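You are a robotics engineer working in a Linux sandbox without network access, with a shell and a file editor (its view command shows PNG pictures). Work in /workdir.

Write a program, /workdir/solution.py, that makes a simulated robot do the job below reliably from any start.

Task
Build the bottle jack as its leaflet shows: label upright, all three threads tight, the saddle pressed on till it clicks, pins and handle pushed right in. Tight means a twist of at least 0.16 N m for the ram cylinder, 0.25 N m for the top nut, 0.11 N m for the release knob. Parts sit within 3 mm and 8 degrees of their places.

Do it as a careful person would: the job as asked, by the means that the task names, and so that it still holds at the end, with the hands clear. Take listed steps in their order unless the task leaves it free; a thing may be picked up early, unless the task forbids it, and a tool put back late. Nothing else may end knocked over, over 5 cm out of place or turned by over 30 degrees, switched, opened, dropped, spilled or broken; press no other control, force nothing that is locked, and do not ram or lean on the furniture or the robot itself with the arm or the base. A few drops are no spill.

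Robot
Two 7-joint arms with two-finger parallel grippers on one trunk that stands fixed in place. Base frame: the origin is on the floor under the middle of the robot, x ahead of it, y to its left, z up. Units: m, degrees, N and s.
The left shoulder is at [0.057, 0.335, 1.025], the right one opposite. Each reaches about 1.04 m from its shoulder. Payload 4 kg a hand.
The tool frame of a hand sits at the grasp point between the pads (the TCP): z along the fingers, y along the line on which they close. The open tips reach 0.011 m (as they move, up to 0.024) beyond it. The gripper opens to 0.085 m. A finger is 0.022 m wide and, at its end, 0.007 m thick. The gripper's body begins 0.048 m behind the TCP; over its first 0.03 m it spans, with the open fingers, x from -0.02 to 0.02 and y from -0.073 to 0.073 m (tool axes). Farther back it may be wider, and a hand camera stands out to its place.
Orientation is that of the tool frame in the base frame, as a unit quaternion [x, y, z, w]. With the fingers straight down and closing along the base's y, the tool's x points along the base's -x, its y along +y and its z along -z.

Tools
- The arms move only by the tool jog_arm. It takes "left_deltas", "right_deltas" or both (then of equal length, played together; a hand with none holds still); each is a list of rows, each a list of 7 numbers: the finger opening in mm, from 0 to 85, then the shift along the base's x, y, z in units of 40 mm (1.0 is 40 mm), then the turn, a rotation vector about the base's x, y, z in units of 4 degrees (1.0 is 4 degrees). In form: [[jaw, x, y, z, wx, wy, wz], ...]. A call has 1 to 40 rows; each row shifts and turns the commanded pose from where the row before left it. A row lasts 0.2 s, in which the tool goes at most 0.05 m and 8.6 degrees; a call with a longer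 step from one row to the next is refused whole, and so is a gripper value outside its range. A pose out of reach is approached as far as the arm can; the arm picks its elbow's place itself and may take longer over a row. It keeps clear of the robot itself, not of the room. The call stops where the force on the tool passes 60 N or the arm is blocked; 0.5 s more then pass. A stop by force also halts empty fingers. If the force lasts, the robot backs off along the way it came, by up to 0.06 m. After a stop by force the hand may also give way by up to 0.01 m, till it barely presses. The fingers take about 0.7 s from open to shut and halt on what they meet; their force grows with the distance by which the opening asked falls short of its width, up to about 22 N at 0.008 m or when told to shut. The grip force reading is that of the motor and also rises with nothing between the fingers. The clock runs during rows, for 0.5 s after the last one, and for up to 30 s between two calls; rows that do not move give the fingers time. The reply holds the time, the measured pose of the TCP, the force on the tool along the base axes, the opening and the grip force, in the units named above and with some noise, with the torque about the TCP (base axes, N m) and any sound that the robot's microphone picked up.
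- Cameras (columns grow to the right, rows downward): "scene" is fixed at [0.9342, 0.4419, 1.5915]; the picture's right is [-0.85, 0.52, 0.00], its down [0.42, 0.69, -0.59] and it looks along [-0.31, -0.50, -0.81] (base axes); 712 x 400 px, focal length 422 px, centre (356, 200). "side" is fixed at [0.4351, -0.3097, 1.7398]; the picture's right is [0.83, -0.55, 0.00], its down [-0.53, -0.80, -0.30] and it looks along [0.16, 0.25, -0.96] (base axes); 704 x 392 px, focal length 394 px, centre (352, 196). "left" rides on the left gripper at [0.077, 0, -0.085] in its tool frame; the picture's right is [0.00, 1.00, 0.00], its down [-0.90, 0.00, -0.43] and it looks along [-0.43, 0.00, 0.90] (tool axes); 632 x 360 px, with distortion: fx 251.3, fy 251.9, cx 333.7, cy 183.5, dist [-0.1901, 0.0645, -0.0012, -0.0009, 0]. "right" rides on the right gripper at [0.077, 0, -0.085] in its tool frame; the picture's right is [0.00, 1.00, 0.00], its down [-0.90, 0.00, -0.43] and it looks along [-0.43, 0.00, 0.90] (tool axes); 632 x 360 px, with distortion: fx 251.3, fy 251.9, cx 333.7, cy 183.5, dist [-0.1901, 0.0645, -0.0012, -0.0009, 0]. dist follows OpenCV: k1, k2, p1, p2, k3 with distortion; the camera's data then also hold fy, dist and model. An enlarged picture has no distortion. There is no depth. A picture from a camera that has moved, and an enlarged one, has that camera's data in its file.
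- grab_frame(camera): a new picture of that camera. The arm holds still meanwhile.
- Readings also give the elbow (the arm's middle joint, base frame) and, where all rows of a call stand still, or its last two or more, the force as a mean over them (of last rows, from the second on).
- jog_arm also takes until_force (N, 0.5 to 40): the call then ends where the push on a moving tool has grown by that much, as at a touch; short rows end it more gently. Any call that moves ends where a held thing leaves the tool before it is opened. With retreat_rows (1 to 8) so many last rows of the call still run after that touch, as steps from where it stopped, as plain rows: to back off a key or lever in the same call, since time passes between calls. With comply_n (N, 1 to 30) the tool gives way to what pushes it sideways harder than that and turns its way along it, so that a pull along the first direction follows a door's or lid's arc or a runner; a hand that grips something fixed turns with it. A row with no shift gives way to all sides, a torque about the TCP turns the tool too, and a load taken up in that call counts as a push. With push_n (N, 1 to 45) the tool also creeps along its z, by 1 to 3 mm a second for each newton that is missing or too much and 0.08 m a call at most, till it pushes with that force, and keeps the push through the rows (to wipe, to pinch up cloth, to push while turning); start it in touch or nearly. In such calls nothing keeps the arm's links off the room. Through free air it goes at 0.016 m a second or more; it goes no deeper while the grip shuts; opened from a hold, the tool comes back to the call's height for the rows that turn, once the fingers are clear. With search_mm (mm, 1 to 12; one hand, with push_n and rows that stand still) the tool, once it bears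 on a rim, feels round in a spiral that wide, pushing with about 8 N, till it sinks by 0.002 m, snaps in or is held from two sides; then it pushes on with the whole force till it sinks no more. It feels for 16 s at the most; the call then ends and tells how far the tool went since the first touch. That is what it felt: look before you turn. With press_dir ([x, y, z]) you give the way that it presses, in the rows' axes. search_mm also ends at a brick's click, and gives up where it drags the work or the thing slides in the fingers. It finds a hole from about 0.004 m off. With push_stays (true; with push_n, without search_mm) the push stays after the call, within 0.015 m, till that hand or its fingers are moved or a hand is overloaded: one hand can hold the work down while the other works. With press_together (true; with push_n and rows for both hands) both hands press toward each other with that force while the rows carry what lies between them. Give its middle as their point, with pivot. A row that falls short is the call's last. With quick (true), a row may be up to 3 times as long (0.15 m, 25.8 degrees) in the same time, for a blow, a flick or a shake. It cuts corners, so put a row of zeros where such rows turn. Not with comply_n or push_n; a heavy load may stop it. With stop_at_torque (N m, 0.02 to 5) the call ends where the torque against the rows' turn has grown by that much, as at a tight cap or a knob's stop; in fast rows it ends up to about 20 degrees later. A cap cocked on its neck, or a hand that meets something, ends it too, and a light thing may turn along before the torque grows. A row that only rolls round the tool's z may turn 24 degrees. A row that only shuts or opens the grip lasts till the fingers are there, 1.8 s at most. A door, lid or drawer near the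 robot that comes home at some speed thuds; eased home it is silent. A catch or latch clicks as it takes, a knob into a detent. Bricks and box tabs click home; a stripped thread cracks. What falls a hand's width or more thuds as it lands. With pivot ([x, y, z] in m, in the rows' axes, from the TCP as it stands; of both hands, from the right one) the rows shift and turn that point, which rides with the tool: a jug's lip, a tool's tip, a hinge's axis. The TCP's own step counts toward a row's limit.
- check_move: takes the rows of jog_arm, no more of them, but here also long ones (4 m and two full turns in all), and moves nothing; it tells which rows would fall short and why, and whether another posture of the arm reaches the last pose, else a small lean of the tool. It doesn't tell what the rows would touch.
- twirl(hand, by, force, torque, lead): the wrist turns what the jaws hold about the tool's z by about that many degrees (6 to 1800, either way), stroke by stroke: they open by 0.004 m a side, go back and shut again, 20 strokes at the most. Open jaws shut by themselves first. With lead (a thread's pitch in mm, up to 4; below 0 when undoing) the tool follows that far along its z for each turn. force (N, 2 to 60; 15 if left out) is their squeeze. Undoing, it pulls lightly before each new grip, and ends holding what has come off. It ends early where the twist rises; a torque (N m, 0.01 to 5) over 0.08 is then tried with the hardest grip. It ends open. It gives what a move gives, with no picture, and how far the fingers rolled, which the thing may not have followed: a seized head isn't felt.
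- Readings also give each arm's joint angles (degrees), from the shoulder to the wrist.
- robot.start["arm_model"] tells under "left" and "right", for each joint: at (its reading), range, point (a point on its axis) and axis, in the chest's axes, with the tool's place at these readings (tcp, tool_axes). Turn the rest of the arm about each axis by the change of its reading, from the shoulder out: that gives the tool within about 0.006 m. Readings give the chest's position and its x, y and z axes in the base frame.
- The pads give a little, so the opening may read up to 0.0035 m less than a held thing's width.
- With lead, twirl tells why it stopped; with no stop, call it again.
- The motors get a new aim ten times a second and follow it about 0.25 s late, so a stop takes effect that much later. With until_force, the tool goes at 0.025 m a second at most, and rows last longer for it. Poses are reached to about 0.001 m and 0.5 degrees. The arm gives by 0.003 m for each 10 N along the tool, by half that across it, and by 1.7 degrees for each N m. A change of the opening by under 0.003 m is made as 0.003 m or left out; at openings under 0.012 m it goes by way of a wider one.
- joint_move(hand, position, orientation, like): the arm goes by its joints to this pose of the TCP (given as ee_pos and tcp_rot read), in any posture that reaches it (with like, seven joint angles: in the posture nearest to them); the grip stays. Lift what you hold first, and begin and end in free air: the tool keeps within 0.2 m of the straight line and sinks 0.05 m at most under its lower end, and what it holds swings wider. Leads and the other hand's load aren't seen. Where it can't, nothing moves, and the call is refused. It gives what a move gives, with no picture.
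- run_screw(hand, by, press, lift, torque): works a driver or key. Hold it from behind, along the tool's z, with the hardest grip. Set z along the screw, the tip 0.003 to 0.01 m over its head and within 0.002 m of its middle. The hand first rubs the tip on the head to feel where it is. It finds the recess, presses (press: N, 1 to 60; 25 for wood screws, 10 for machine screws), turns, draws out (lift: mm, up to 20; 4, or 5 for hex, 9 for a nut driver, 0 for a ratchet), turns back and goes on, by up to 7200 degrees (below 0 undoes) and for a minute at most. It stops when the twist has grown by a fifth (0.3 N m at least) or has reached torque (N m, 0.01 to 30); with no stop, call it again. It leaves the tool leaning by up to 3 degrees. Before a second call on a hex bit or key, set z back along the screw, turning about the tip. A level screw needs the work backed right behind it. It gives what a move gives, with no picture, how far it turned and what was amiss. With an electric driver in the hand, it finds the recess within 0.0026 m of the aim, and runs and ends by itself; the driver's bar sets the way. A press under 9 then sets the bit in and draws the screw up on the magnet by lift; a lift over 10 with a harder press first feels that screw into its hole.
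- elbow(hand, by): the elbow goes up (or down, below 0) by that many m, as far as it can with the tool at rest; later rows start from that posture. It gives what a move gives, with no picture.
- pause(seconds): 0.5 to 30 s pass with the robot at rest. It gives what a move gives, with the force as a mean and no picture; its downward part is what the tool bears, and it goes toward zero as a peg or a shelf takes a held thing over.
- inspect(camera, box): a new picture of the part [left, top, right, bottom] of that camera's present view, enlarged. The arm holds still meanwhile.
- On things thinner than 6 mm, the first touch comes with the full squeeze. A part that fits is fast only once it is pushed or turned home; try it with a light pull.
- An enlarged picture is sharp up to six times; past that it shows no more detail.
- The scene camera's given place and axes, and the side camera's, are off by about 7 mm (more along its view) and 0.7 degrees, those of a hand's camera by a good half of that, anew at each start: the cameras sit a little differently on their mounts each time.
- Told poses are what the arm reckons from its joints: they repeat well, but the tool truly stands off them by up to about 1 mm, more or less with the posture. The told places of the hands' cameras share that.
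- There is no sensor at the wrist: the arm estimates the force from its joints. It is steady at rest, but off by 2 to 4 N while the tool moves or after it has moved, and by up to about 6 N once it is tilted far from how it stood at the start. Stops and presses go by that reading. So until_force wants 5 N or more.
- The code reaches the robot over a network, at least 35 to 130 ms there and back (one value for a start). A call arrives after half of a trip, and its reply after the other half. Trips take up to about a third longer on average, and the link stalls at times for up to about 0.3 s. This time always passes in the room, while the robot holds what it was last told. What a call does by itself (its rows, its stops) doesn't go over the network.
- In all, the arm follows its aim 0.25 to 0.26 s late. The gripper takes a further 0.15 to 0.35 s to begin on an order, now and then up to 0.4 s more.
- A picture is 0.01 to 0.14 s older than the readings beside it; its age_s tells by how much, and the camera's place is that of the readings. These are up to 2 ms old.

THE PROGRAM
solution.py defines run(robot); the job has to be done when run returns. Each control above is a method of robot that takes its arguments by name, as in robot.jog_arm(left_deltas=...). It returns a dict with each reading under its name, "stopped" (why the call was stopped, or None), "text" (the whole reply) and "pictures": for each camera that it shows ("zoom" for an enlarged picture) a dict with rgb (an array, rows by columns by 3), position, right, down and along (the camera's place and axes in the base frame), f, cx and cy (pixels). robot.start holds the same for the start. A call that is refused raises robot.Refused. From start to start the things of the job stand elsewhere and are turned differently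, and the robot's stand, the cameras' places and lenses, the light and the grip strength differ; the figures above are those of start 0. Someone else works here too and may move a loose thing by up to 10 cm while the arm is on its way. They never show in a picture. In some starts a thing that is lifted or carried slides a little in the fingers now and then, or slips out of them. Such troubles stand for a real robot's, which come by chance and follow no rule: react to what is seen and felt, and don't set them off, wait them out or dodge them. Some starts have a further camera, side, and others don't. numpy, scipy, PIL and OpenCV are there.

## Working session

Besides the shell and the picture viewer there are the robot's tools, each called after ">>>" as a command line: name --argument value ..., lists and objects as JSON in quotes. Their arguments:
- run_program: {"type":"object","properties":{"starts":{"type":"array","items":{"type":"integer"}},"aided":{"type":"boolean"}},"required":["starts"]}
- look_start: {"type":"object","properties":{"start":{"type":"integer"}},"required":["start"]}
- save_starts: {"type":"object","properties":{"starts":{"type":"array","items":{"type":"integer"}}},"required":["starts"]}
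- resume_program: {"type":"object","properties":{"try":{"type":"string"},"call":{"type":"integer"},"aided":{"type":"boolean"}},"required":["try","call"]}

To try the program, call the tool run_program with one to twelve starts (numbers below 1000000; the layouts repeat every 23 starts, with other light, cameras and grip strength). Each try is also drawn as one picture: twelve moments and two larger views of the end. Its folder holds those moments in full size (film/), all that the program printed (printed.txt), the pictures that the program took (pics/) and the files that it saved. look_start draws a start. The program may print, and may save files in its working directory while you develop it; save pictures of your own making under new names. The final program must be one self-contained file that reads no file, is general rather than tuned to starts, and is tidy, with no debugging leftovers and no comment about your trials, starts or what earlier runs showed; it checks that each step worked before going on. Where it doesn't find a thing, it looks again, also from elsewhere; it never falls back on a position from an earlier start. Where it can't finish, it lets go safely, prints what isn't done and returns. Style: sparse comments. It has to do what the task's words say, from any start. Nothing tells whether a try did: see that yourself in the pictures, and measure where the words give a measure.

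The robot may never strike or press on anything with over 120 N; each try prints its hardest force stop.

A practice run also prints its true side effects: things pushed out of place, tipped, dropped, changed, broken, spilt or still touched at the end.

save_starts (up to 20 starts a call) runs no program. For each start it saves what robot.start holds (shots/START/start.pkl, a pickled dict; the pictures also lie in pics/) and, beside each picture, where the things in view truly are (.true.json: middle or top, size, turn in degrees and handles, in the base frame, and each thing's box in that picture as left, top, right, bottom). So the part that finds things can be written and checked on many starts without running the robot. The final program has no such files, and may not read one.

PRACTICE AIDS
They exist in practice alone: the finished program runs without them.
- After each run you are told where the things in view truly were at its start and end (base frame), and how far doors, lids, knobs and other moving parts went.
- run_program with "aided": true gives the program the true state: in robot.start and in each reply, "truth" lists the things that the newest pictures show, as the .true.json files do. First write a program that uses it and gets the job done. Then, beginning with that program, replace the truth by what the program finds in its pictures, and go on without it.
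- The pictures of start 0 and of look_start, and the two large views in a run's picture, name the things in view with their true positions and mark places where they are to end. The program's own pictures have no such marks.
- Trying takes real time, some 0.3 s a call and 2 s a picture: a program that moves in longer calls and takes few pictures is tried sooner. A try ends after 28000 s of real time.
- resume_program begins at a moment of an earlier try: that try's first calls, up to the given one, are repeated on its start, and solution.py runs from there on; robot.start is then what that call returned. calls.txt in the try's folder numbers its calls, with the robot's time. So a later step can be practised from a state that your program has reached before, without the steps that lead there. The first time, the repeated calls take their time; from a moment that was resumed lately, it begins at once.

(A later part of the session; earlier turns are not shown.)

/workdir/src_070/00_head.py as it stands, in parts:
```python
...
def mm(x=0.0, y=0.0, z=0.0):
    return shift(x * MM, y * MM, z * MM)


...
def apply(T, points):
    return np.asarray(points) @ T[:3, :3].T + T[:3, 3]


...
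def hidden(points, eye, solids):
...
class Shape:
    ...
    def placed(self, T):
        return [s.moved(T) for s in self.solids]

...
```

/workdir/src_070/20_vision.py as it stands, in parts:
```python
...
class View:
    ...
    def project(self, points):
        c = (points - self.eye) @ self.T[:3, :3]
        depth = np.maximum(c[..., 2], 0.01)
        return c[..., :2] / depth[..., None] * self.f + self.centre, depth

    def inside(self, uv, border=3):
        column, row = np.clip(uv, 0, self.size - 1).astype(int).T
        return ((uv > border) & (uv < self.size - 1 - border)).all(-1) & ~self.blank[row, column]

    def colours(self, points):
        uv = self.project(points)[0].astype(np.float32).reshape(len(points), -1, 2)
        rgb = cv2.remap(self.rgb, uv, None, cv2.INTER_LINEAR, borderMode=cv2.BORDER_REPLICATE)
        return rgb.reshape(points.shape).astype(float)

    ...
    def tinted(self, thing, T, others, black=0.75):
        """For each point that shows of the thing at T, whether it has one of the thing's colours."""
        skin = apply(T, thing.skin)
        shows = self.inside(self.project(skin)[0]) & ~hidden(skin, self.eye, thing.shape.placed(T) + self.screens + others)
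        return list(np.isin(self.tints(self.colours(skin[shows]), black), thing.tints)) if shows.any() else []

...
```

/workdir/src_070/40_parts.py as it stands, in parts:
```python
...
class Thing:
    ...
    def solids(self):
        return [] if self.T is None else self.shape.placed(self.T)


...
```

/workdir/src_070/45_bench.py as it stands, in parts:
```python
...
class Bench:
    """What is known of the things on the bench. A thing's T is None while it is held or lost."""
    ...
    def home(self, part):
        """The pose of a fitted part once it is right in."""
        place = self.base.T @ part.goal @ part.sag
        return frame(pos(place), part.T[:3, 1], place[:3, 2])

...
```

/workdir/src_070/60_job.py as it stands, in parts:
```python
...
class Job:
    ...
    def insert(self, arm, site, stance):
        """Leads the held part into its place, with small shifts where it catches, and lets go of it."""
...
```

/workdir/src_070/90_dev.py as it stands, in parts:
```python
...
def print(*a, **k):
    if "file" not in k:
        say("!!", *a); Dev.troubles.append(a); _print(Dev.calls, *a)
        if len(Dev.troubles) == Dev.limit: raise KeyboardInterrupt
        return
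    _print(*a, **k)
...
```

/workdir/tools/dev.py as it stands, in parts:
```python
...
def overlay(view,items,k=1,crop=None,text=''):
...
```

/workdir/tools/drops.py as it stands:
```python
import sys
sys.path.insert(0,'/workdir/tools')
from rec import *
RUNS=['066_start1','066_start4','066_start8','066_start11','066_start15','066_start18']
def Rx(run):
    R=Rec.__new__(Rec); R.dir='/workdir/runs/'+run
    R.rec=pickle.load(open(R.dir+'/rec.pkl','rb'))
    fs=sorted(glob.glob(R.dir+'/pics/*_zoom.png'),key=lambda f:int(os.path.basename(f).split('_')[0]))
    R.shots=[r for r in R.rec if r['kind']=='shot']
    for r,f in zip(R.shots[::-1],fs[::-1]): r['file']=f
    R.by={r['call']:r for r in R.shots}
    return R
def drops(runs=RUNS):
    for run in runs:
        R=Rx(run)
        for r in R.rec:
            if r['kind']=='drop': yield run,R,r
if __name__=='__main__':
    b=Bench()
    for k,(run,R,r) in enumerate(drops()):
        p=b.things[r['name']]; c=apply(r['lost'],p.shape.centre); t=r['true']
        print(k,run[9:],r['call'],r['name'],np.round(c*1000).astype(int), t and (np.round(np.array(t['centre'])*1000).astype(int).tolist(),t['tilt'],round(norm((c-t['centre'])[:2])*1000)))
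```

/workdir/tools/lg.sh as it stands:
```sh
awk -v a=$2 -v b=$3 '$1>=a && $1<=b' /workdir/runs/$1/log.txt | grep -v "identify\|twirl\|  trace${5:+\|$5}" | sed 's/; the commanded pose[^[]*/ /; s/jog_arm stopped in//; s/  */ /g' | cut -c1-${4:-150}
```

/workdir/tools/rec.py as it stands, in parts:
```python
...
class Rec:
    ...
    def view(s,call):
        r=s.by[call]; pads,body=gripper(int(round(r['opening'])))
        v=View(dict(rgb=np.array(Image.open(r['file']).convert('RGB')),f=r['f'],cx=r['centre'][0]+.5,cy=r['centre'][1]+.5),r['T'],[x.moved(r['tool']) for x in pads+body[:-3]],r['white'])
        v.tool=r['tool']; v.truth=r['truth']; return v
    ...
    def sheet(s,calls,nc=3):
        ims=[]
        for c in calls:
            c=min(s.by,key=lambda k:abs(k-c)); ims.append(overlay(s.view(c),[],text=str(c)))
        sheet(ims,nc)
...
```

>>> run_program --starts '[58,59,60,61,62,63,64,65,66,67,68,79]' --aided true

```text
start 58: the program ran to its end; ended at 1643 s after 793 calls; force stops 0; side effects: none; picture: runs/070_start58/film.png
truly, at the start (base frame, m): tank o-ring middle [0.592, 0.126, 0.769], turned -93.0 degrees; oil tank middle [0.739, 0.338, 0.79], turned 142.0 degrees; jack ram middle [0.697, 0.218, 0.82], turned -93.0 degrees; wiper ring middle [0.609, 0.22, 0.769], turned -93.0 degrees; pump plunger middle [0.729, -0.221, 0.786], turned -84.0 degrees; pump lever middle [0.559, -0.043, 0.753], turned 136.0 degrees; clevis pin middle [0.609, -0.237, 0.775], turned -84.0 degrees; clevis pin middle [0.615, -0.295, 0.775], turned -84.0 degrees; jack handle middle [0.705, -0.354, 0.778], turned 6.0 degrees; ram cylinder middle [0.776, 0.114, 0.805], turned -93.0 degrees; top nut middle [0.81, -0.008, 0.753], turned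 68.0 degrees; jack saddle middle [0.852, -0.148, 0.75], turned -2.0 degrees; release knob middle [0.581, -0.117, 0.753], turned 13.0 degrees; jack parts board middle [0.698, -0.29, 0.759], turned -84.0 degrees; jack base middle [0.689, -0.04, 0.788], turned -90.0 degrees; jack parts board middle [0.686, 0.167, 0.755], turned -93.0 degrees
truly, at the end (base frame, m): tank o-ring middle [0.67, -0.024, 0.761], turned 178.0 degrees; oil tank middle [0.67, -0.024, 0.813], turned -83.0 degrees; jack ram middle [0.67, -0.024, 0.83], turned 180.0 degrees; wiper ring middle [0.67, -0.024, 0.887], turned 141.0 degrees; pump plunger middle [0.679, -0.108, 0.796], turned -82.0 degrees; pump lever middle [0.68, -0.112, 0.826], turned -82.0 degrees; clevis pin middle [0.676, -0.078, 0.826], turned -82.0 degrees; clevis pin middle [0.68, -0.108, 0.824], turned -82.0 degrees; jack handle middle [0.695, -0.216, 0.82], turned -82.0 degrees; ram cylinder middle [0.67, -0.024, 0.815], turned -96.0 degrees; top nut middle [0.67, -0.024, 0.876], turned -42.0 degrees; jack saddle middle [0.67, -0.024, 0.905], turned 109.0 degrees; release knob middle [0.632, -0.073, 0.771], turned 154.0 degrees
truly, parts that move: seal kit box left front ear turns from 90 (shut) to 0 (open) degrees: -0 at the start, -0 to -0 on the way, -0 at the end; seal kit box inner wall turns from 90 (shut) to 0 (open) degrees: -0 at the start, -0 to -0 on the way, -0 at the end; seal kit box left side turns from 90 (shut) to 0 (open) degrees: 0 at the start, 0 to 0 on the way, 0 at the end; seal kit box front wall turns from 90 (shut) to 0 (open) degrees: -0 at the start, -0 to -0 on the way, -0 at the end
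done 13 calls 791 clock 1643 real 1654

start 59: the program ran to its end; ended at 1346 s after 627 calls; force stops 0; side effects: none; picture: runs/070_start59/film.png
truly, at the start (base frame, m): tank o-ring middle [0.48, 0.11, 0.769], turned -96.0 degrees; oil tank middle [0.708, -0.022, 0.79], turned -56.0 degrees; jack ram middle [0.59, 0.195, 0.82], turned -96.0 degrees; wiper ring middle [0.503, 0.203, 0.769], turned -96.0 degrees; pump plunger middle [0.595, -0.306, 0.786], turned -101.0 degrees; pump lever middle [0.378, -0.069, 0.753], turned -80.0 degrees; clevis pin middle [0.475, -0.286, 0.775], turned -101.0 degrees; clevis pin middle [0.463, -0.343, 0.775], turned -101.0 degrees; jack handle middle [0.531, -0.426, 0.778], turned -12.0 degrees; ram cylinder middle [0.717, -0.137, 0.756], turned -93.0 degrees; top nut middle [0.572, 0.105, 0.771], turned -96.0 degrees; jack saddle middle [0.653, -0.318, 0.758], turned -101.0 degrees; release knob middle [0.591, -0.21, 0.753], turned 169.0 degrees; jack parts board middle [0.544, -0.363, 0.759], turned -101.0 degrees; jack parts board middle [0.577, 0.144, 0.755], turned -96.0 degrees; jack base middle [0.589, -0.09, 0.788], turned -90.0 degrees
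truly, at the end (base frame, m): tank o-ring middle [0.599, -0.056, 0.761], turned 157.0 degrees; oil tank middle [0.6, -0.056, 0.813], turned -90.0 degrees; jack ram middle [0.599, -0.056, 0.83], turned 3.0 degrees; wiper ring middle [0.599, -0.056, 0.887], turned -150.0 degrees; pump plunger middle [0.599, -0.14, 0.796], turned -89.0 degrees; pump lever middle [0.6, -0.145, 0.826], turned -89.0 degrees; clevis pin middle [0.599, -0.11, 0.826], turned -89.0 degrees; clevis pin middle [0.6, -0.14, 0.824], turned -89.0 degrees; jack handle middle [0.601, -0.25, 0.819], turned -89.0 degrees; ram cylinder middle [0.599, -0.056, 0.815], turned 165.0 degrees; top nut middle [0.599, -0.056, 0.876], turned -54.0 degrees; jack saddle middle [0.599, -0.056, 0.905], turned -30.0 degrees; release knob middle [0.556, -0.1, 0.771], turned -85.0 degrees; seal kit box left front ear middle [0.437, 0.537, 0.741], turned to -0.0 degrees (shut 90.0, open 0.0); o-ring carton middle [0.459, 0.376, 0.75], turned -4.0 degrees; seal kit box left side middle [0.437, 0.644, 0.741], turned to 0.0 degrees (shut 90.0, open 0.0)
truly, parts that move: seal kit box left front ear turns from 90 (shut) to 0 (open) degrees: -0 at the start, -0 to -0 on the way, -0 at the end; seal kit box left side turns from 90 (shut) to 0 (open) degrees: 0 at the start, 0 to 0 on the way, 0 at the end; seal kit box inner wall turns from 90 (shut) to 0 (open) degrees: -0 at the start, -0 to -0 on the way, -0 at the end
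done 13 calls 626 clock 1346 real 1424

start 60: the program ran to its end; ended at 1535 s after 727 calls; force stops 0; side effects: none; picture: runs/070_start60/film.png
truly, at the start (base frame, m): tank o-ring middle [0.53, 0.159, 0.769], turned -90.0 degrees; oil tank middle [0.697, 0.04, 0.79], turned -44.0 degrees; jack ram middle [0.63, 0.255, 0.82], turned -90.0 degrees; wiper ring middle [0.542, 0.254, 0.769], turned -90.0 degrees; pump plunger middle [0.575, -0.228, 0.786], turned -92.0 degrees; pump lever middle [0.395, 0.041, 0.753], turned 146.0 degrees; clevis pin middle [0.453, -0.227, 0.775], turned -92.0 degrees; clevis pin middle [0.451, -0.285, 0.775], turned -92.0 degrees; jack handle middle [0.532, -0.357, 0.778], turned -2.0 degrees; ram cylinder middle [0.706, -0.113, 0.756], turned -48.0 degrees; top nut middle [0.47, -0.123, 0.753], turned -128.0 degrees; jack saddle middle [0.635, -0.23, 0.758], turned -92.0 degrees; release knob middle [0.62, -0.142, 0.753], turned 12.0 degrees; jack parts board middle [0.534, -0.292, 0.759], turned -92.0 degrees; jack parts board middle [0.622, 0.203, 0.755], turned -90.0 degrees; jack base middle [0.589, -0.04, 0.788], turned -90.0 degrees
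truly, at the end (base frame, m): tank o-ring middle [0.598, -0.006, 0.761], turned 145.0 degrees; oil tank middle [0.598, -0.004, 0.813], turned -93.0 degrees; jack ram middle [0.599, -0.005, 0.83], turned 27.0 degrees; wiper ring middle [0.599, -0.005, 0.887], turned 77.0 degrees; pump plunger middle [0.599, -0.089, 0.796], turned -88.0 degrees; pump lever middle [0.6, -0.094, 0.826], turned -89.0 degrees; clevis pin middle [0.6, -0.059, 0.826], turned -89.0 degrees; clevis pin middle [0.6, -0.089, 0.824], turned -89.0 degrees; jack handle middle [0.603, -0.199, 0.819], turned -89.0 degrees; ram cylinder middle [0.599, -0.005, 0.815], turned 136.0 degrees; top nut middle [0.599, -0.005, 0.876], turned 66.0 degrees; jack saddle middle [0.599, -0.005, 0.905], turned 95.0 degrees; release knob middle [0.556, -0.049, 0.771], turned 86.0 degrees; o-ring carton middle [0.459, 0.426, 0.75], turned -4.0 degrees; seal kit box left front ear middle [0.437, 0.587, 0.741], turned to -0.0 degrees (shut 90.0, open 0.0); jack parts board middle [0.534, -0.292, 0.759], turned -92.0 degrees
truly, parts that move: seal kit box left front ear turns from 90 (shut) to 0 (open) degrees: -0 at the start, -0 to -0 on the way, -0 at the end; seal kit box inner wall turns from 90 (shut) to 0 (open) degrees: -0 at the start, -0 to -0 on the way, -0 at the end
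done 13 calls 726 clock 1534 real 1590

start 61: the program ran to its end; ended at 1368 s after 632 calls; force stops 0; side effects: none; picture: runs/070_start61/film.png
truly, at the start (base frame, m): tank o-ring middle [0.433, 0.105, 0.769], turned -110.0 degrees; oil tank middle [0.632, 0.126, 0.808], turned -110.0 degrees; jack ram middle [0.56, 0.162, 0.82], turned -110.0 degrees; wiper ring middle [0.476, 0.19, 0.769], turned -110.0 degrees; pump plunger middle [0.568, -0.295, 0.786], turned -84.0 degrees; pump lever middle [0.413, -0.138, 0.753], turned -103.0 degrees; clevis pin middle [0.448, -0.311, 0.775], turned -84.0 degrees; clevis pin middle [0.453, -0.369, 0.775], turned -84.0 degrees; jack handle middle [0.543, -0.429, 0.778], turned 6.0 degrees; ram cylinder middle [0.477, -0.17, 0.756], turned -79.0 degrees; top nut middle [0.725, -0.148, 0.753], turned -79.0 degrees; jack saddle middle [0.628, -0.289, 0.758], turned -84.0 degrees; release knob middle [0.719, -0.255, 0.753], turned 142.0 degrees; jack parts board middle [0.537, -0.365, 0.759], turned -84.0 degrees; jack parts board middle [0.534, 0.116, 0.755], turned -110.0 degrees; o-ring carton middle [0.459, 0.326, 0.75], turned -4.0 degrees
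truly, at the end (base frame, m): tank o-ring middle [0.6, -0.106, 0.761], turned 96.0 degrees; oil tank middle [0.598, -0.106, 0.813], turned -91.0 degrees; jack ram middle [0.599, -0.106, 0.83], turned -34.0 degrees; wiper ring middle [0.599, -0.106, 0.887], turned 138.0 degrees; pump plunger middle [0.597, -0.19, 0.796], turned -90.0 degrees; pump lever middle [0.598, -0.194, 0.826], turned -91.0 degrees; clevis pin middle [0.598, -0.16, 0.826], turned -91.0 degrees; clevis pin middle [0.598, -0.19, 0.824], turned -91.0 degrees; jack handle middle [0.597, -0.3, 0.819], turned -90.0 degrees; ram cylinder middle [0.599, -0.106, 0.815], turned 151.0 degrees; top nut middle [0.599, -0.106, 0.876], turned 128.0 degrees; jack saddle middle [0.599, -0.106, 0.905], turned -136.0 degrees; release knob middle [0.555, -0.149, 0.771], turned -129.0 degrees; seal kit box left front ear middle [0.437, 0.487, 0.741], turned to -0.0 degrees (shut 90.0, open 0.0); seal kit box left side middle [0.437, 0.594, 0.741], turned to 0.0 degrees (shut 90.0, open 0.0); o-ring carton middle [0.459, 0.326, 0.75], turned -4.0 degrees
truly, parts that move: seal kit box left front ear turns from 90 (shut) to 0 (open) degrees: -0 at the start, -0 to -0 on the way, -0 at the end; seal kit box left side turns from 90 (shut) to 0 (open) degrees: 0 at the start, 0 to 0 on the way, 0 at the end; seal kit box inner wall turns from 90 (shut) to 0 (open) degrees: -0 at the start, -0 to -0 on the way, -0 at the end; seal kit box back wall turns from 90 (shut) to 0 (open) degrees: -0 at the start, -0 to -0 on the way, -0 at the end
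done 13 calls 631 clock 1368 real 1455

start 62: the program ran to its end; ended at 1486 s after 747 calls; force stops 0; side effects: none; picture: runs/070_start62/film.png
truly, at the start (base frame, m): tank o-ring middle [0.582, 0.121, 0.769], turned -95.0 degrees; oil tank middle [0.695, 0.33, 0.79], turned -152.0 degrees; jack ram middle [0.689, 0.21, 0.82], turned -95.0 degrees; wiper ring middle [0.601, 0.215, 0.769], turned -95.0 degrees; pump plunger middle [0.68, -0.214, 0.786], turned -84.0 degrees; pump lever middle [0.622, -0.254, 0.771], turned -84.0 degrees; clevis pin middle [0.559, -0.231, 0.775], turned -84.0 degrees; clevis pin middle [0.566, -0.288, 0.775], turned -84.0 degrees; jack handle middle [0.656, -0.347, 0.778], turned 6.0 degrees; ram cylinder middle [0.575, -0.027, 0.756], turned 120.0 degrees; top nut middle [0.674, 0.119, 0.771], turned -95.0 degrees; jack saddle middle [0.781, -0.098, 0.75], turned 13.0 degrees; release knob middle [0.833, -0.172, 0.753], turned 51.0 degrees; jack parts board middle [0.649, -0.283, 0.759], turned -84.0 degrees; o-ring carton middle [0.559, 0.426, 0.75], turned -4.0 degrees; jack parts board middle [0.677, 0.159, 0.755], turned -95.0 degrees
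truly, at the end (base frame, m): tank o-ring middle [0.676, -0.035, 0.761], turned 177.0 degrees; oil tank middle [0.674, -0.035, 0.813], turned -86.0 degrees; jack ram middle [0.675, -0.034, 0.83], turned -71.0 degrees; wiper ring middle [0.675, -0.034, 0.887], turned 139.0 degrees; pump plunger middle [0.684, -0.119, 0.796], turned -84.0 degrees; pump lever middle [0.685, -0.123, 0.826], turned -83.0 degrees; clevis pin middle [0.681, -0.089, 0.826], turned -84.0 degrees; clevis pin middle [0.684, -0.119, 0.824], turned -83.0 degrees; jack handle middle [0.697, -0.228, 0.819], turned -83.0 degrees; ram cylinder middle [0.675, -0.035, 0.815], turned 170.0 degrees; top nut middle [0.675, -0.035, 0.876], turned 141.0 degrees; jack saddle middle [0.675, -0.034, 0.905], turned 49.0 degrees; release knob middle [0.637, -0.083, 0.771], turned -2.0 degrees
truly, parts that move: seal kit box left front ear turns from 90 (shut) to 0 (open) degrees: -0 at the start, -0 to -0 on the way, -0 at the end; seal kit box right front ear turns from 90 (shut) to 0 (open) degrees: -0 at the start, -0 to -0 on the way, -0 at the end; seal kit box left side turns from 90 (shut) to 0 (open) degrees: 0 at the start, 0 to 0 on the way, 0 at the end; seal kit box front wall turns from 90 (shut) to 0 (open) degrees: -0 at the start, -0 to -0 on the way, -0 at the end; seal kit box inner wall turns from 90 (shut) to 0 (open) degrees: -0 at the start, -0 to -0 on the way, -0 at the end
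done 13 calls 745 clock 1486 real 1657

start 63: the program ran to its end; ended at 1508 s after 710 calls; force stops 0; side effects: none; picture: runs/070_start63/film.png
truly, at the start (base frame, m): tank o-ring middle [0.55, 0.137, 0.769], turned -100.0 degrees; oil tank middle [0.64, 0.332, 0.79], turned -92.0 degrees; jack ram middle [0.665, 0.215, 0.82], turned -100.0 degrees; wiper ring middle [0.578, 0.229, 0.769], turned -100.0 degrees; pump plunger middle [0.586, -0.219, 0.786], turned -79.0 degrees; pump lever middle [0.531, -0.265, 0.771], turned -79.0 degrees; clevis pin middle [0.467, -0.246, 0.775], turned -79.0 degrees; clevis pin middle [0.478, -0.303, 0.775], turned -79.0 degrees; jack handle middle [0.573, -0.355, 0.778], turned 11.0 degrees; ram cylinder middle [0.736, -0.035, 0.756], turned -91.0 degrees; top nut middle [0.548, 0.334, 0.753], turned -85.0 degrees; jack saddle middle [0.645, -0.208, 0.758], turned -79.0 degrees; release knob middle [0.506, -0.002, 0.753], turned -163.0 degrees; jack parts board middle [0.561, -0.291, 0.759], turned -79.0 degrees; jack parts board middle [0.648, 0.165, 0.755], turned -100.0 degrees; jack base middle [0.639, -0.04, 0.788], turned -90.0 degrees
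truly, at the end (base frame, m): tank o-ring middle [0.649, -0.007, 0.761], turned 156.0 degrees; oil tank middle [0.649, -0.006, 0.813], turned -90.0 degrees; jack ram middle [0.649, -0.006, 0.83], turned -63.0 degrees; wiper ring middle [0.649, -0.007, 0.887], turned 166.0 degrees; pump plunger middle [0.649, -0.09, 0.796], turned -88.0 degrees; pump lever middle [0.649, -0.095, 0.826], turned -89.0 degrees; clevis pin middle [0.649, -0.06, 0.826], turned -89.0 degrees; clevis pin middle [0.65, -0.09, 0.824], turned -89.0 degrees; jack handle middle [0.652, -0.2, 0.819], turned -89.0 degrees; ram cylinder middle [0.649, -0.006, 0.815], turned -136.0 degrees; top nut middle [0.649, -0.006, 0.876], turned 71.0 degrees; jack saddle middle [0.649, -0.006, 0.905], turned 31.0 degrees; release knob middle [0.606, -0.051, 0.771], turned -107.0 degrees; o-ring carton middle [0.509, 0.426, 0.75], turned -4.0 degrees; seal kit box left front ear middle [0.487, 0.587, 0.741], turned to -0.0 degrees (shut 90.0, open 0.0)
truly, parts that move: seal kit box left front ear turns from 90 (shut) to 0 (open) degrees: -0 at the start, -0 to -0 on the way, -0 at the end; seal kit box inner wall turns from 90 (shut) to 0 (open) degrees: -0 at the start, -0 to -0 on the way, -0 at the end; seal kit box right front ear turns from 90 (shut) to 0 (open) degrees: -0 at the start, -0 to -0 on the way, -0 at the end; seal kit box left side turns from 90 (shut) to 0 (open) degrees: 0 at the start, 0 to 0 on the way, 0 at the end; seal kit box front wall turns from 90 (shut) to 0 (open) degrees: -0 at the start, -0 to -0 on the way, -0 at the end
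217 ram cylinder: the ram cylinder is not where it was seen
done 13 calls 709 clock 1508 real 1636

start 64: the program ran to its end; ended at 1586 s after 728 calls; force stops 0; side effects: none; picture: runs/070_start64/film.png
truly, at the start (base frame, m): tank o-ring middle [0.566, 0.042, 0.769], turned -86.0 degrees; oil tank middle [0.552, 0.285, 0.79], turned 4.0 degrees; jack ram middle [0.659, 0.146, 0.82], turned -86.0 degrees; wiper ring middle [0.571, 0.138, 0.769], turned -86.0 degrees; pump plunger middle [0.663, -0.245, 0.786], turned -101.0 degrees; pump lever middle [0.75, -0.101, 0.753], turned -75.0 degrees; clevis pin middle [0.543, -0.225, 0.775], turned -101.0 degrees; clevis pin middle [0.532, -0.282, 0.775], turned -101.0 degrees; jack handle middle [0.6, -0.365, 0.778], turned -11.0 degrees; ram cylinder middle [0.712, 0.235, 0.756], turned -7.0 degrees; top nut middle [0.657, 0.054, 0.771], turned -86.0 degrees; jack saddle middle [0.722, -0.257, 0.758], turned -101.0 degrees; release knob middle [0.79, -0.333, 0.753], turned 72.0 degrees; jack parts board middle [0.613, -0.302, 0.759], turned -101.0 degrees; jack base middle [0.639, -0.09, 0.788], turned -90.0 degrees; jack parts board middle [0.655, 0.094, 0.755], turned -86.0 degrees
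truly, at the end (base frame, m): tank o-ring middle [0.648, -0.056, 0.761], turned -171.0 degrees; oil tank middle [0.649, -0.056, 0.813], turned -88.0 degrees; jack ram middle [0.649, -0.056, 0.83], turned -136.0 degrees; wiper ring middle [0.649, -0.056, 0.887], turned -47.0 degrees; pump plunger middle [0.648, -0.14, 0.796], turned -88.0 degrees; pump lever middle [0.649, -0.144, 0.826], turned -89.0 degrees; clevis pin middle [0.648, -0.11, 0.826], turned -89.0 degrees; clevis pin middle [0.649, -0.14, 0.824], turned -89.0 degrees; jack handle middle [0.651, -0.25, 0.819], turned -89.0 degrees; ram cylinder middle [0.649, -0.056, 0.815], turned 96.0 degrees; top nut middle [0.649, -0.056, 0.876], turned -111.0 degrees; jack saddle middle [0.649, -0.056, 0.905], turned 135.0 degrees; release knob middle [0.605, -0.1, 0.771], turned 108.0 degrees; seal kit box left front ear middle [0.487, 0.537, 0.741], turned to -0.0 degrees (shut 90.0, open 0.0); o-ring carton middle [0.509, 0.376, 0.75], turned -4.0 degrees
truly, parts that move: seal kit box left front ear turns from 90 (shut) to 0 (open) degrees: -0 at the start, -0 to -0 on the way, -0 at the end; seal kit box inner wall turns from 90 (shut) to 0 (open) degrees: -0 at the start, -0 to -0 on the way, -0 at the end; seal kit box left side turns from 90 (shut) to 0 (open) degrees: 0 at the start, 0 to 0 on the way, 0 at the end
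done 13 calls 727 clock 1586 real 1621

start 65: the program ran to its end; ended at 1349 s after 635 calls; force stops 0; side effects: none; picture: runs/070_start65/film.png
truly, at the start (base frame, m): tank o-ring middle [0.502, 0.16, 0.769], turned -85.0 degrees; oil tank middle [0.688, -0.046, 0.79], turned 0.0 degrees; jack ram middle [0.594, 0.265, 0.82], turned -85.0 degrees; wiper ring middle [0.506, 0.256, 0.769], turned -85.0 degrees; pump plunger middle [0.635, -0.22, 0.786], turned -119.0 degrees; pump lever middle [0.489, -0.049, 0.753], turned -76.0 degrees; clevis pin middle [0.526, -0.165, 0.775], turned -119.0 degrees; clevis pin middle [0.498, -0.215, 0.775], turned -119.0 degrees; jack handle middle [0.539, -0.316, 0.778], turned -29.0 degrees; ram cylinder middle [0.388, 0.134, 0.756], turned -73.0 degrees; top nut middle [0.506, 0.388, 0.753], turned -39.0 degrees; jack saddle middle [0.687, -0.248, 0.758], turned -119.0 degrees; release knob middle [0.717, 0.073, 0.753], turned -33.0 degrees; o-ring carton middle [0.459, 0.476, 0.75], turned -4.0 degrees; paste tin middle [0.559, 0.476, 0.749], turned -90.0 degrees; jack base middle [0.589, 0.01, 0.788], turned -90.0 degrees
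truly, at the end (base frame, m): tank o-ring middle [0.599, 0.043, 0.761], turned 155.0 degrees; oil tank middle [0.598, 0.044, 0.813], turned -92.0 degrees; jack ram middle [0.599, 0.043, 0.83], turned 30.0 degrees; wiper ring middle [0.599, 0.044, 0.887], turned 163.0 degrees; pump plunger middle [0.599, -0.041, 0.796], turned -89.0 degrees; pump lever middle [0.6, -0.045, 0.826], turned -89.0 degrees; clevis pin middle [0.599, -0.01, 0.826], turned -89.0 degrees; clevis pin middle [0.6, -0.041, 0.824], turned -89.0 degrees; jack handle middle [0.603, -0.15, 0.819], turned -89.0 degrees; ram cylinder middle [0.599, 0.044, 0.815], turned -87.0 degrees; top nut middle [0.599, 0.044, 0.876], turned 8.0 degrees; jack saddle middle [0.599, 0.043, 0.905], turned 105.0 degrees; release knob middle [0.556, -0.001, 0.771], turned -30.0 degrees; o-ring carton middle [0.459, 0.476, 0.75], turned -4.0 degrees; seal kit box left front ear middle [0.437, 0.637, 0.741], turned to -0.0 degrees (shut 90.0, open 0.0)
truly, parts that move: seal kit box left front ear turns from 90 (shut) to 0 (open) degrees: -0 at the start, -0 to -0 on the way, -0 at the end; seal kit box inner wall turns from 90 (shut) to 0 (open) degrees: -0 at the start, -0 to -0 on the way, -0 at the end
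done 13 calls 634 clock 1349 real 1425

start 66: the program ran to its end; ended at 1599 s after 774 calls; force stops 0; side effects: none; picture: runs/070_start66/film.png
truly, at the start (base frame, m): tank o-ring middle [0.523, 0.206, 0.769], turned -103.0 degrees; oil tank middle [0.718, 0.25, 0.808], turned -103.0 degrees; jack ram middle [0.643, 0.278, 0.82], turned -103.0 degrees; wiper ring middle [0.556, 0.296, 0.769], turned -103.0 degrees; pump plunger middle [0.705, -0.239, 0.786], turned -92.0 degrees; pump lever middle [0.642, -0.271, 0.771], turned -92.0 degrees; clevis pin middle [0.583, -0.238, 0.775], turned -92.0 degrees; clevis pin middle [0.581, -0.296, 0.775], turned -92.0 degrees; jack handle middle [0.662, -0.368, 0.778], turned -2.0 degrees; ram cylinder middle [0.54, 0.002, 0.756], turned -61.0 degrees; top nut middle [0.463, 0.05, 0.753], turned -38.0 degrees; jack saddle middle [0.779, -0.098, 0.75], turned 96.0 degrees; release knob middle [0.605, -0.091, 0.753], turned -94.0 degrees; jack parts board middle [0.623, 0.229, 0.755], turned -103.0 degrees; jack parts board middle [0.664, -0.304, 0.759], turned -92.0 degrees; o-ring carton middle [0.559, 0.426, 0.75], turned -4.0 degrees
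truly, at the end (base frame, m): tank o-ring middle [0.678, -0.041, 0.761], turned 146.0 degrees; oil tank middle [0.678, -0.04, 0.813], turned -91.0 degrees; jack ram middle [0.678, -0.041, 0.83], turned -4.0 degrees; wiper ring middle [0.677, -0.04, 0.887], turned 152.0 degrees; pump plunger middle [0.682, -0.125, 0.796], turned -86.0 degrees; pump lever middle [0.682, -0.129, 0.826], turned -86.0 degrees; clevis pin middle [0.68, -0.095, 0.826], turned -87.0 degrees; clevis pin middle [0.682, -0.125, 0.824], turned -86.0 degrees; jack handle middle [0.689, -0.234, 0.819], turned -86.0 degrees; ram cylinder middle [0.677, -0.041, 0.815], turned -175.0 degrees; top nut middle [0.677, -0.041, 0.876], turned -108.0 degrees; jack saddle middle [0.678, -0.041, 0.905], turned 24.0 degrees; release knob middle [0.637, -0.087, 0.771], turned -74.0 degrees
truly, parts that move: seal kit box left front ear turns from 90 (shut) to 0 (open) degrees: -0 at the start, -0 to -0 on the way, -0 at the end; seal kit box inner wall turns from 90 (shut) to 0 (open) degrees: -0 at the start, -0 to -0 on the way, -0 at the end; seal kit box left side turns from 90 (shut) to 0 (open) degrees: 0 at the start, 0 to 0 on the way, 0 at the end; seal kit box front wall turns from 90 (shut) to 0 (open) degrees: -0 at the start, -0 to -0 on the way, -0 at the end
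501 wiper ring: the wiper ring is not on the jack
done 13 calls 774 clock 1599 real 1611

start 67: the program ran to its end; ended at 1543 s after 747 calls; force stops 0; side effects: none; picture: runs/070_start67/film.png
truly, at the start (base frame, m): tank o-ring middle [0.508, 0.092, 0.769], turned -102.0 degrees; oil tank middle [0.531, 0.286, 0.79], turned 112.0 degrees; jack ram middle [0.625, 0.167, 0.82], turned -102.0 degrees; wiper ring middle [0.539, 0.183, 0.769], turned -102.0 degrees; pump plunger middle [0.569, -0.248, 0.786], turned -100.0 degrees; pump lever middle [0.502, -0.271, 0.771], turned -100.0 degrees; clevis pin middle [0.448, -0.231, 0.775], turned -100.0 degrees; clevis pin middle [0.439, -0.289, 0.775], turned -100.0 degrees; jack handle middle [0.509, -0.37, 0.778], turned -10.0 degrees; ram cylinder middle [0.712, -0.09, 0.756], turned 73.0 degrees; top nut middle [0.409, 0.008, 0.753], turned -37.0 degrees; jack saddle middle [0.711, -0.216, 0.75], turned -52.0 degrees; release knob middle [0.733, -0.152, 0.753], turned -114.0 degrees; jack parts board middle [0.607, 0.118, 0.755], turned -102.0 degrees; paste tin middle [0.559, 0.376, 0.749], turned -90.0 degrees; o-ring carton middle [0.459, 0.376, 0.75], turned -4.0 degrees
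truly, at the end (base frame, m): tank o-ring middle [0.602, -0.058, 0.761], turned 123.0 degrees; oil tank middle [0.602, -0.058, 0.813], turned -94.0 degrees; jack ram middle [0.602, -0.058, 0.83], turned -109.0 degrees; wiper ring middle [0.602, -0.058, 0.887], turned 133.0 degrees; pump plunger middle [0.596, -0.142, 0.796], turned -93.0 degrees; pump lever middle [0.596, -0.146, 0.826], turned -93.0 degrees; clevis pin middle [0.598, -0.112, 0.826], turned -94.0 degrees; clevis pin middle [0.596, -0.142, 0.824], turned -93.0 degrees; jack handle middle [0.59, -0.251, 0.819], turned -93.0 degrees; ram cylinder middle [0.602, -0.058, 0.815], turned 148.0 degrees; top nut middle [0.602, -0.058, 0.876], turned -117.0 degrees; jack saddle middle [0.602, -0.058, 0.905], turned -131.0 degrees; release knob middle [0.556, -0.099, 0.771], turned -86.0 degrees; seal kit box left front ear middle [0.437, 0.537, 0.741], turned to -0.0 degrees (shut 90.0, open 0.0); o-ring carton middle [0.459, 0.376, 0.75], turned -4.0 degrees; jack parts board middle [0.52, -0.307, 0.759], turned -100.0 degrees
truly, parts that move: seal kit box left front ear turns from 90 (shut) to 0 (open) degrees: -0 at the start, -0 to -0 on the way, -0 at the end; seal kit box inner wall turns from 90 (shut) to 0 (open) degrees: -0 at the start, -0 to -0 on the way, -0 at the end; seal kit box front wall turns from 90 (shut) to 0 (open) degrees: -0 at the start, -0 to -0 on the way, -0 at the end; seal kit box left side turns from 90 (shut) to 0 (open) degrees: 0 at the start, 0 to 0 on the way, 0 at the end; seal kit box right front ear turns from 90 (shut) to 0 (open) degrees: -0 at the start, -0 to -0 on the way, -0 at the end
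done 13 calls 746 clock 1543 real 1514

start 68: the program ran to its end; ended at 1376 s after 653 calls; force stops 0; side effects: none; picture: runs/070_start68/film.png
truly, at the start (base frame, m): tank o-ring middle [0.569, 0.127, 0.769], turned -74.0 degrees; oil tank middle [0.824, 0.01, 0.79], turned -78.0 degrees; jack ram middle [0.639, 0.247, 0.82], turned -74.0 degrees; wiper ring middle [0.555, 0.221, 0.769], turned -74.0 degrees; pump plunger middle [0.664, -0.225, 0.786], turned -95.0 degrees; pump lever middle [0.599, -0.253, 0.771], turned -95.0 degrees; clevis pin middle [0.542, -0.218, 0.775], turned -95.0 degrees; clevis pin middle [0.538, -0.276, 0.775], turned -95.0 degrees; jack handle middle [0.615, -0.351, 0.778], turned -5.0 degrees; ram cylinder middle [0.747, 0.174, 0.805], turned -74.0 degrees; top nut middle [0.49, -0.1, 0.753], turned -95.0 degrees; jack saddle middle [0.822, -0.075, 0.75], turned 13.0 degrees; release knob middle [0.8, -0.246, 0.753], turned -74.0 degrees; jack parts board middle [0.62, -0.287, 0.759], turned -95.0 degrees; jack base middle [0.689, -0.04, 0.788], turned -90.0 degrees; jack parts board middle [0.646, 0.195, 0.755], turned -74.0 degrees
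truly, at the end (base frame, m): tank o-ring middle [0.665, -0.016, 0.761], turned -169.0 degrees; oil tank middle [0.665, -0.017, 0.813], turned -87.0 degrees; jack ram middle [0.666, -0.016, 0.83], turned -56.0 degrees; wiper ring middle [0.665, -0.016, 0.887], turned 170.0 degrees; pump plunger middle [0.671, -0.1, 0.796], turned -85.0 degrees; pump lever middle [0.671, -0.105, 0.826], turned -85.0 degrees; clevis pin middle [0.669, -0.07, 0.826], turned -86.0 degrees; clevis pin middle [0.671, -0.101, 0.824], turned -85.0 degrees; jack handle middle [0.68, -0.21, 0.819], turned -86.0 degrees; ram cylinder middle [0.665, -0.016, 0.815], turned -71.0 degrees; top nut middle [0.665, -0.017, 0.876], turned -170.0 degrees; jack saddle middle [0.666, -0.016, 0.905], turned 62.0 degrees; release knob middle [0.625, -0.063, 0.771], turned -100.0 degrees
truly, parts that move: seal kit box left front ear turns from 90 (shut) to 0 (open) degrees: -0 at the start, -0 to -0 on the way, -0 at the end; seal kit box inner wall turns from 90 (shut) to 0 (open) degrees: -0 at the start, -0 to -0 on the way, -0 at the end; seal kit box left side turns from 90 (shut) to 0 (open) degrees: 0 at the start, 0 to 0 on the way, 0 at the end; seal kit box front wall turns from 90 (shut) to 0 (open) degrees: -0 at the start, -0 to -0 on the way, -0 at the end
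done 13 calls 652 clock 1376 real 1423

start 79: the program ran to its end; ended at 1496 s after 700 calls; force stops 0; side effects: none; picture: runs/070_start79/film.png
truly, at the start (base frame, m): tank o-ring middle [0.627, 0.148, 0.769], turned -90.0 degrees; oil tank middle [0.807, 0.235, 0.808], turned -90.0 degrees; jack ram middle [0.727, 0.245, 0.82], turned -90.0 degrees; wiper ring middle [0.64, 0.243, 0.769], turned -90.0 degrees; pump plunger middle [0.701, -0.24, 0.786], turned -93.0 degrees; pump lever middle [0.54, -0.082, 0.753], turned -113.0 degrees; clevis pin middle [0.58, -0.238, 0.775], turned -93.0 degrees; clevis pin middle [0.577, -0.296, 0.775], turned -93.0 degrees; jack handle middle [0.657, -0.369, 0.778], turned -3.0 degrees; ram cylinder middle [0.694, 0.336, 0.755], turned 48.0 degrees; top nut middle [0.478, 0.051, 0.753], turned -165.0 degrees; jack saddle middle [0.837, -0.126, 0.75], turned -139.0 degrees; release knob middle [0.849, -0.217, 0.753], turned -115.0 degrees; jack parts board middle [0.66, -0.304, 0.759], turned -93.0 degrees; jack base middle [0.689, -0.04, 0.788], turned -90.0 degrees; o-ring carton middle [0.559, 0.426, 0.75], turned -4.0 degrees
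truly, at the end (base frame, m): tank o-ring middle [0.665, -0.018, 0.761], turned 160.0 degrees; oil tank middle [0.665, -0.018, 0.813], turned -87.0 degrees; jack ram middle [0.665, -0.018, 0.83], turned -162.0 degrees; wiper ring middle [0.665, -0.018, 0.887], turned -158.0 degrees; pump plunger middle [0.671, -0.102, 0.796], turned -85.0 degrees; pump lever middle [0.672, -0.106, 0.826], turned -85.0 degrees; clevis pin middle [0.669, -0.072, 0.826], turned -85.0 degrees; clevis pin middle [0.672, -0.102, 0.824], turned -85.0 degrees; jack handle middle [0.681, -0.211, 0.819], turned -85.0 degrees; ram cylinder middle [0.665, -0.018, 0.815], turned 109.0 degrees; top nut middle [0.665, -0.018, 0.876], turned -166.0 degrees; jack saddle middle [0.665, -0.018, 0.905], turned -150.0 degrees; release knob middle [0.625, -0.065, 0.771], turned 164.0 degrees
truly, parts that move: seal kit box left front ear turns from 90 (shut) to 0 (open) degrees: -0 at the start, -0 to -0 on the way, -0 at the end; seal kit box inner wall turns from 90 (shut) to 0 (open) degrees: -0 at the start, -0 to -0 on the way, -0 at the end; seal kit box wall top turns from 90 (shut) to 0 (open) degrees: -0 at the start, -0 to -0 on the way, -0 at the end; seal kit box front wall turns from 90 (shut) to 0 (open) degrees: -0 at the start, -0 to -0 on the way, -0 at the end
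done 13 calls 698 clock 1496 real 1543
```

```bash
cd /workdir; ls runs | tail -13; diff -rq src src_070; sh tools/lg.sh 070_start66 470 560 220 "squeeze\|trace\|  base" | head -50; echo; grep -h "  base" runs/070_start67/log.txt | awk '{print $1,$(NF-6),$(NF-5),$(NF-1)}' | tr '\n' '|' | cut -c1-1500
```

```text
069_start57
070_start58
070_start59
070_start60
070_start61
070_start62
070_start63
070_start64
070_start65
070_start66
070_start67
070_start68
070_start79
 477 1117 load wiper ring True s0.67/0.67x1 slid [-0.8 -0.1 -0.4] [-0.3 -0.7 0.7] e[-0.6 -0.5 -0.2] y152 t0
 479 1117 place s0.56/0.56x1 [ 0.3 -0.3 0. ] [0. 0. 0.]
 481 1123 let go at [-0.6 0.2 16.8] F [ 0.5 -2.9 -2.8]
 483 1126 finish
 494 1152 row 28 (right hand): touch [] [[0.8, -0.5, 2.5]]
 499 1169 press wiper ring 12 1.5
 501 1169 height wiper ring None e[ 0.5 -0.7 0. ] y152 t0
 501 1169 !! wiper ring: the wiper ring is not on the jack
 542 1209 survey 19s missing []
 542 1209 finish
 558 1264 row 28 (right hand): touch [] [[2.9, -0.4, 1.2]]
 560 1268 press wiper ring 12 1.1

86 yaw 0.2 y-90|94 yaw 0.1 y-90|102 yaw 0.1 y-90|113 0.2 e[-0.7 y-90|114 yaw 0.2 y-90|166 -4.4 e[ y-94|190 -4.4 e[-0.5 y-94|206 -4.2 e[ y-94|216 -4.2 e[ y-94|236 yaw -4.8 y-94|279 -4.8 e[ y-94|288 -4.7 e[ y-94|296 -4.8 e[-0.1 y-94|312 -4.1 e[-0.3 y-94|313 yaw -4.1 y-94|322 e[ 0.6 y-94|348 yaw -3.9 y-94|364 yaw -4.1 y-94|377 yaw -4.1 y-94|388 -4.2 e[-0.2 y-94|409 -4.0 e[ y-94|422 yaw -4.1 y-94|440 -4.0 e[-0.5 y-94|446 -3.9 e[-0.2 y-94|469 -4.2 e[-0.2 y-94|476 yaw -4.1 y-94|477 yaw -4.1 y-94|486 -4.1 e[-0.3 y-94|513 -4.1 e[-0.7 y-94|528 yaw -4.1 y-94|537 -4.3 e[ y-94|555 -4.1 e[-0.2 y-94|560 -4.0 e[-0.1 y-94|569 yaw -4.3 y-94|582 -4.2 e[-0.3 y-94|602 e[ 0.4 y-94|607 e[ 0.2 y-94|624 -4.0 e[-0.1 y-94|629 e[ 0.3 y-94|646 yaw -4.2 y-94|651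 -4.2 e[ y-94|657 yaw -4.2 y-94|663 yaw -4.2 y-94|679 yaw -4.2 y-94|684 yaw -4.2 y-94|691 yaw -4.2 y-94|697 e[ 0.1 y-94|721 yaw -4.4 y-94|726 e[ 0.1 y-94|732 e[ 0.1 y-94|738 e[ 0.1 y-94|
```

View /workdir/runs/070_start66/film.png

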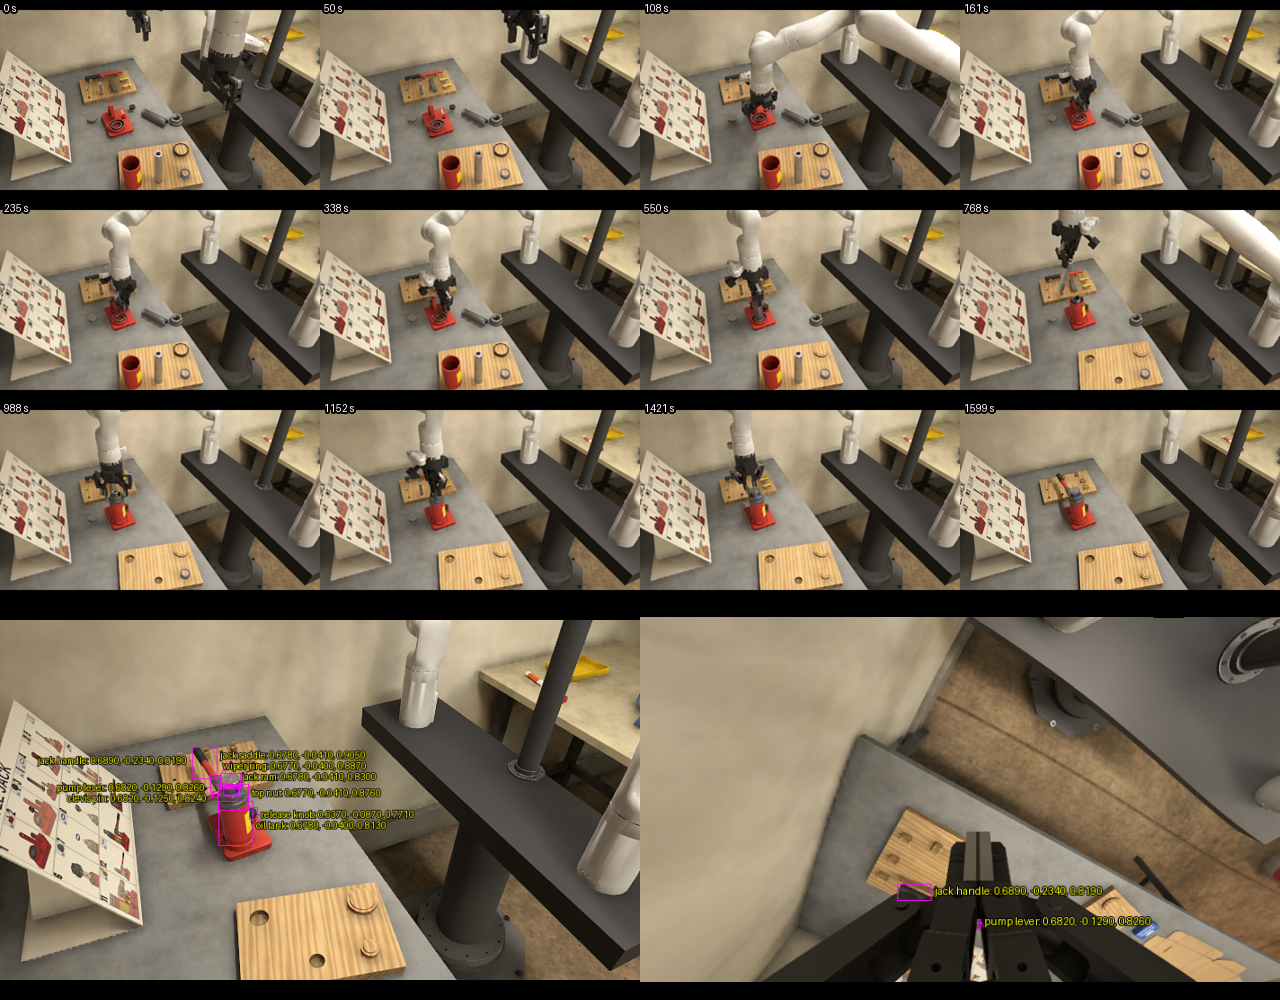

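```bash
cd /workdir; export OMP_NUM_THREADS=1 OPENBLAS_NUM_THREADS=1; cat > /tmp/a.py <<'E'
import sys; sys.path.insert(0,'/workdir/tools')
from drops import *
ims=[]
for run in sorted(glob.glob('runs/070_start*')+glob.glob('runs/069_start*')):
    R=Rx(os.path.basename(run))
    for r in R.rec:
        if r['kind']!='height' or r['name']!='wiper ring': continue
        c=r['call']+1; v=R.view(c); b=Bench()
        for n,(T,f) in r['state'].items(): b.things[n].T,b.things[n].fitted=T,f
        p=b.things['wiper ring']; place=b.home(p); others=b.solids(p)
        s=[np.mean(v.tinted(p,place@mm(z=z),others,0.5) or [0]) for z in range(0,17,4)]
        skin=apply(place,p.skin); sh=v.inside(v.project(skin)[0])&~hidden(skin,v.eye,p.shape.placed(place)+v.screens+others)
        col=(v.colours(skin[sh])+10)/v.white
        print(run[-7:],c,np.round(s,2),sh.sum(),np.percentile(col[:,2]/col[:,0],[10,50,90]).round(2))
        if '66' in run: ims.append(overlay(v,[],text=str(c)))
sheet(ims,3,scale=0.8)
E
python3 /tmp/a.py
```

```text
start46 498 [1.  1.  0.5 0.5 0.5] 1 [2.37 2.37 2.37]
start47 556 [0.97 0.97 0.86 0.6  0.49] 32 [2.13 2.39 2.56]
start48 408 [1.   1.   1.   1.   0.67] 3 [2.36 2.37 2.42]
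start49 474 [1.   0.9  0.82 0.62 0.46] 9 [2.25 2.43 2.58]
start50 417 [0.91 0.83 0.67 0.43 0.26] 11 [2.   2.17 2.34]
start51 587 [1.   1.   0.92 0.58 0.59] 25 [2.24 2.38 2.54]
start52 516 [1.   1.   1.   0.67 0.67] 2 [2.4  2.51 2.61]
start53 436 [0.89 0.89 0.7  0.52 0.41] 18 [1.73 2.39 2.73]
start54 533 [0.97 0.92 0.86 0.57 0.5 ] 37 [1.97 2.22 2.4 ]
start55 476 [0.92 0.86 0.78 0.44 0.4 ] 13 [1.66 2.41 2.48]
start57 466 [1.   1.   1.   0.5  0.38] 5 [2.58 2.63 2.91]
start58 577 [0.97 0.92 0.9  0.63 0.51] 34 [2.12 2.51 2.8 ]
start59 417 [1.   0.93 0.82 0.52 0.52] 14 [2.52 2.61 2.82]
start60 512 [1.   1.   1.   0.67 0.33] 3 [2.37 2.41 2.59]
start61 418 [0.97 0.94 0.85 0.55 0.4 ] 34 [1.91 2.11 2.27]
start62 526 [0.92 0.92 0.92 0.59 0.47] 12 [2.   2.33 2.47]
start63 521 [0.95 0.95 0.78 0.51 0.44] 40 [2.41 2.8  3.05]
start64 510 [0.94 0.94 0.79 0.54 0.42] 17 [2.45 2.58 2.87]
start65 406 [1.   0.92 0.83 0.49 0.44] 24 [2.05 2.26 2.38]
start66 501 [0. 0. 0. 0. 0.] 1 [0.99 0.99 0.99]
start66 562 [0.95 0.9  0.72 0.5  0.5 ] 20 [2.43 2.73 2.94]
start67 538 [0.8  0.82 0.77 0.5  0.5 ] 10 [1.06 2.07 2.34]
start68 450 [0.94 0.92 0.85 0.6  0.5 ] 35 [2.07 2.33 2.51]
start79 466 [0.95 0.95 0.84 0.55 0.45] 37 [2.2  2.32 2.44]
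```

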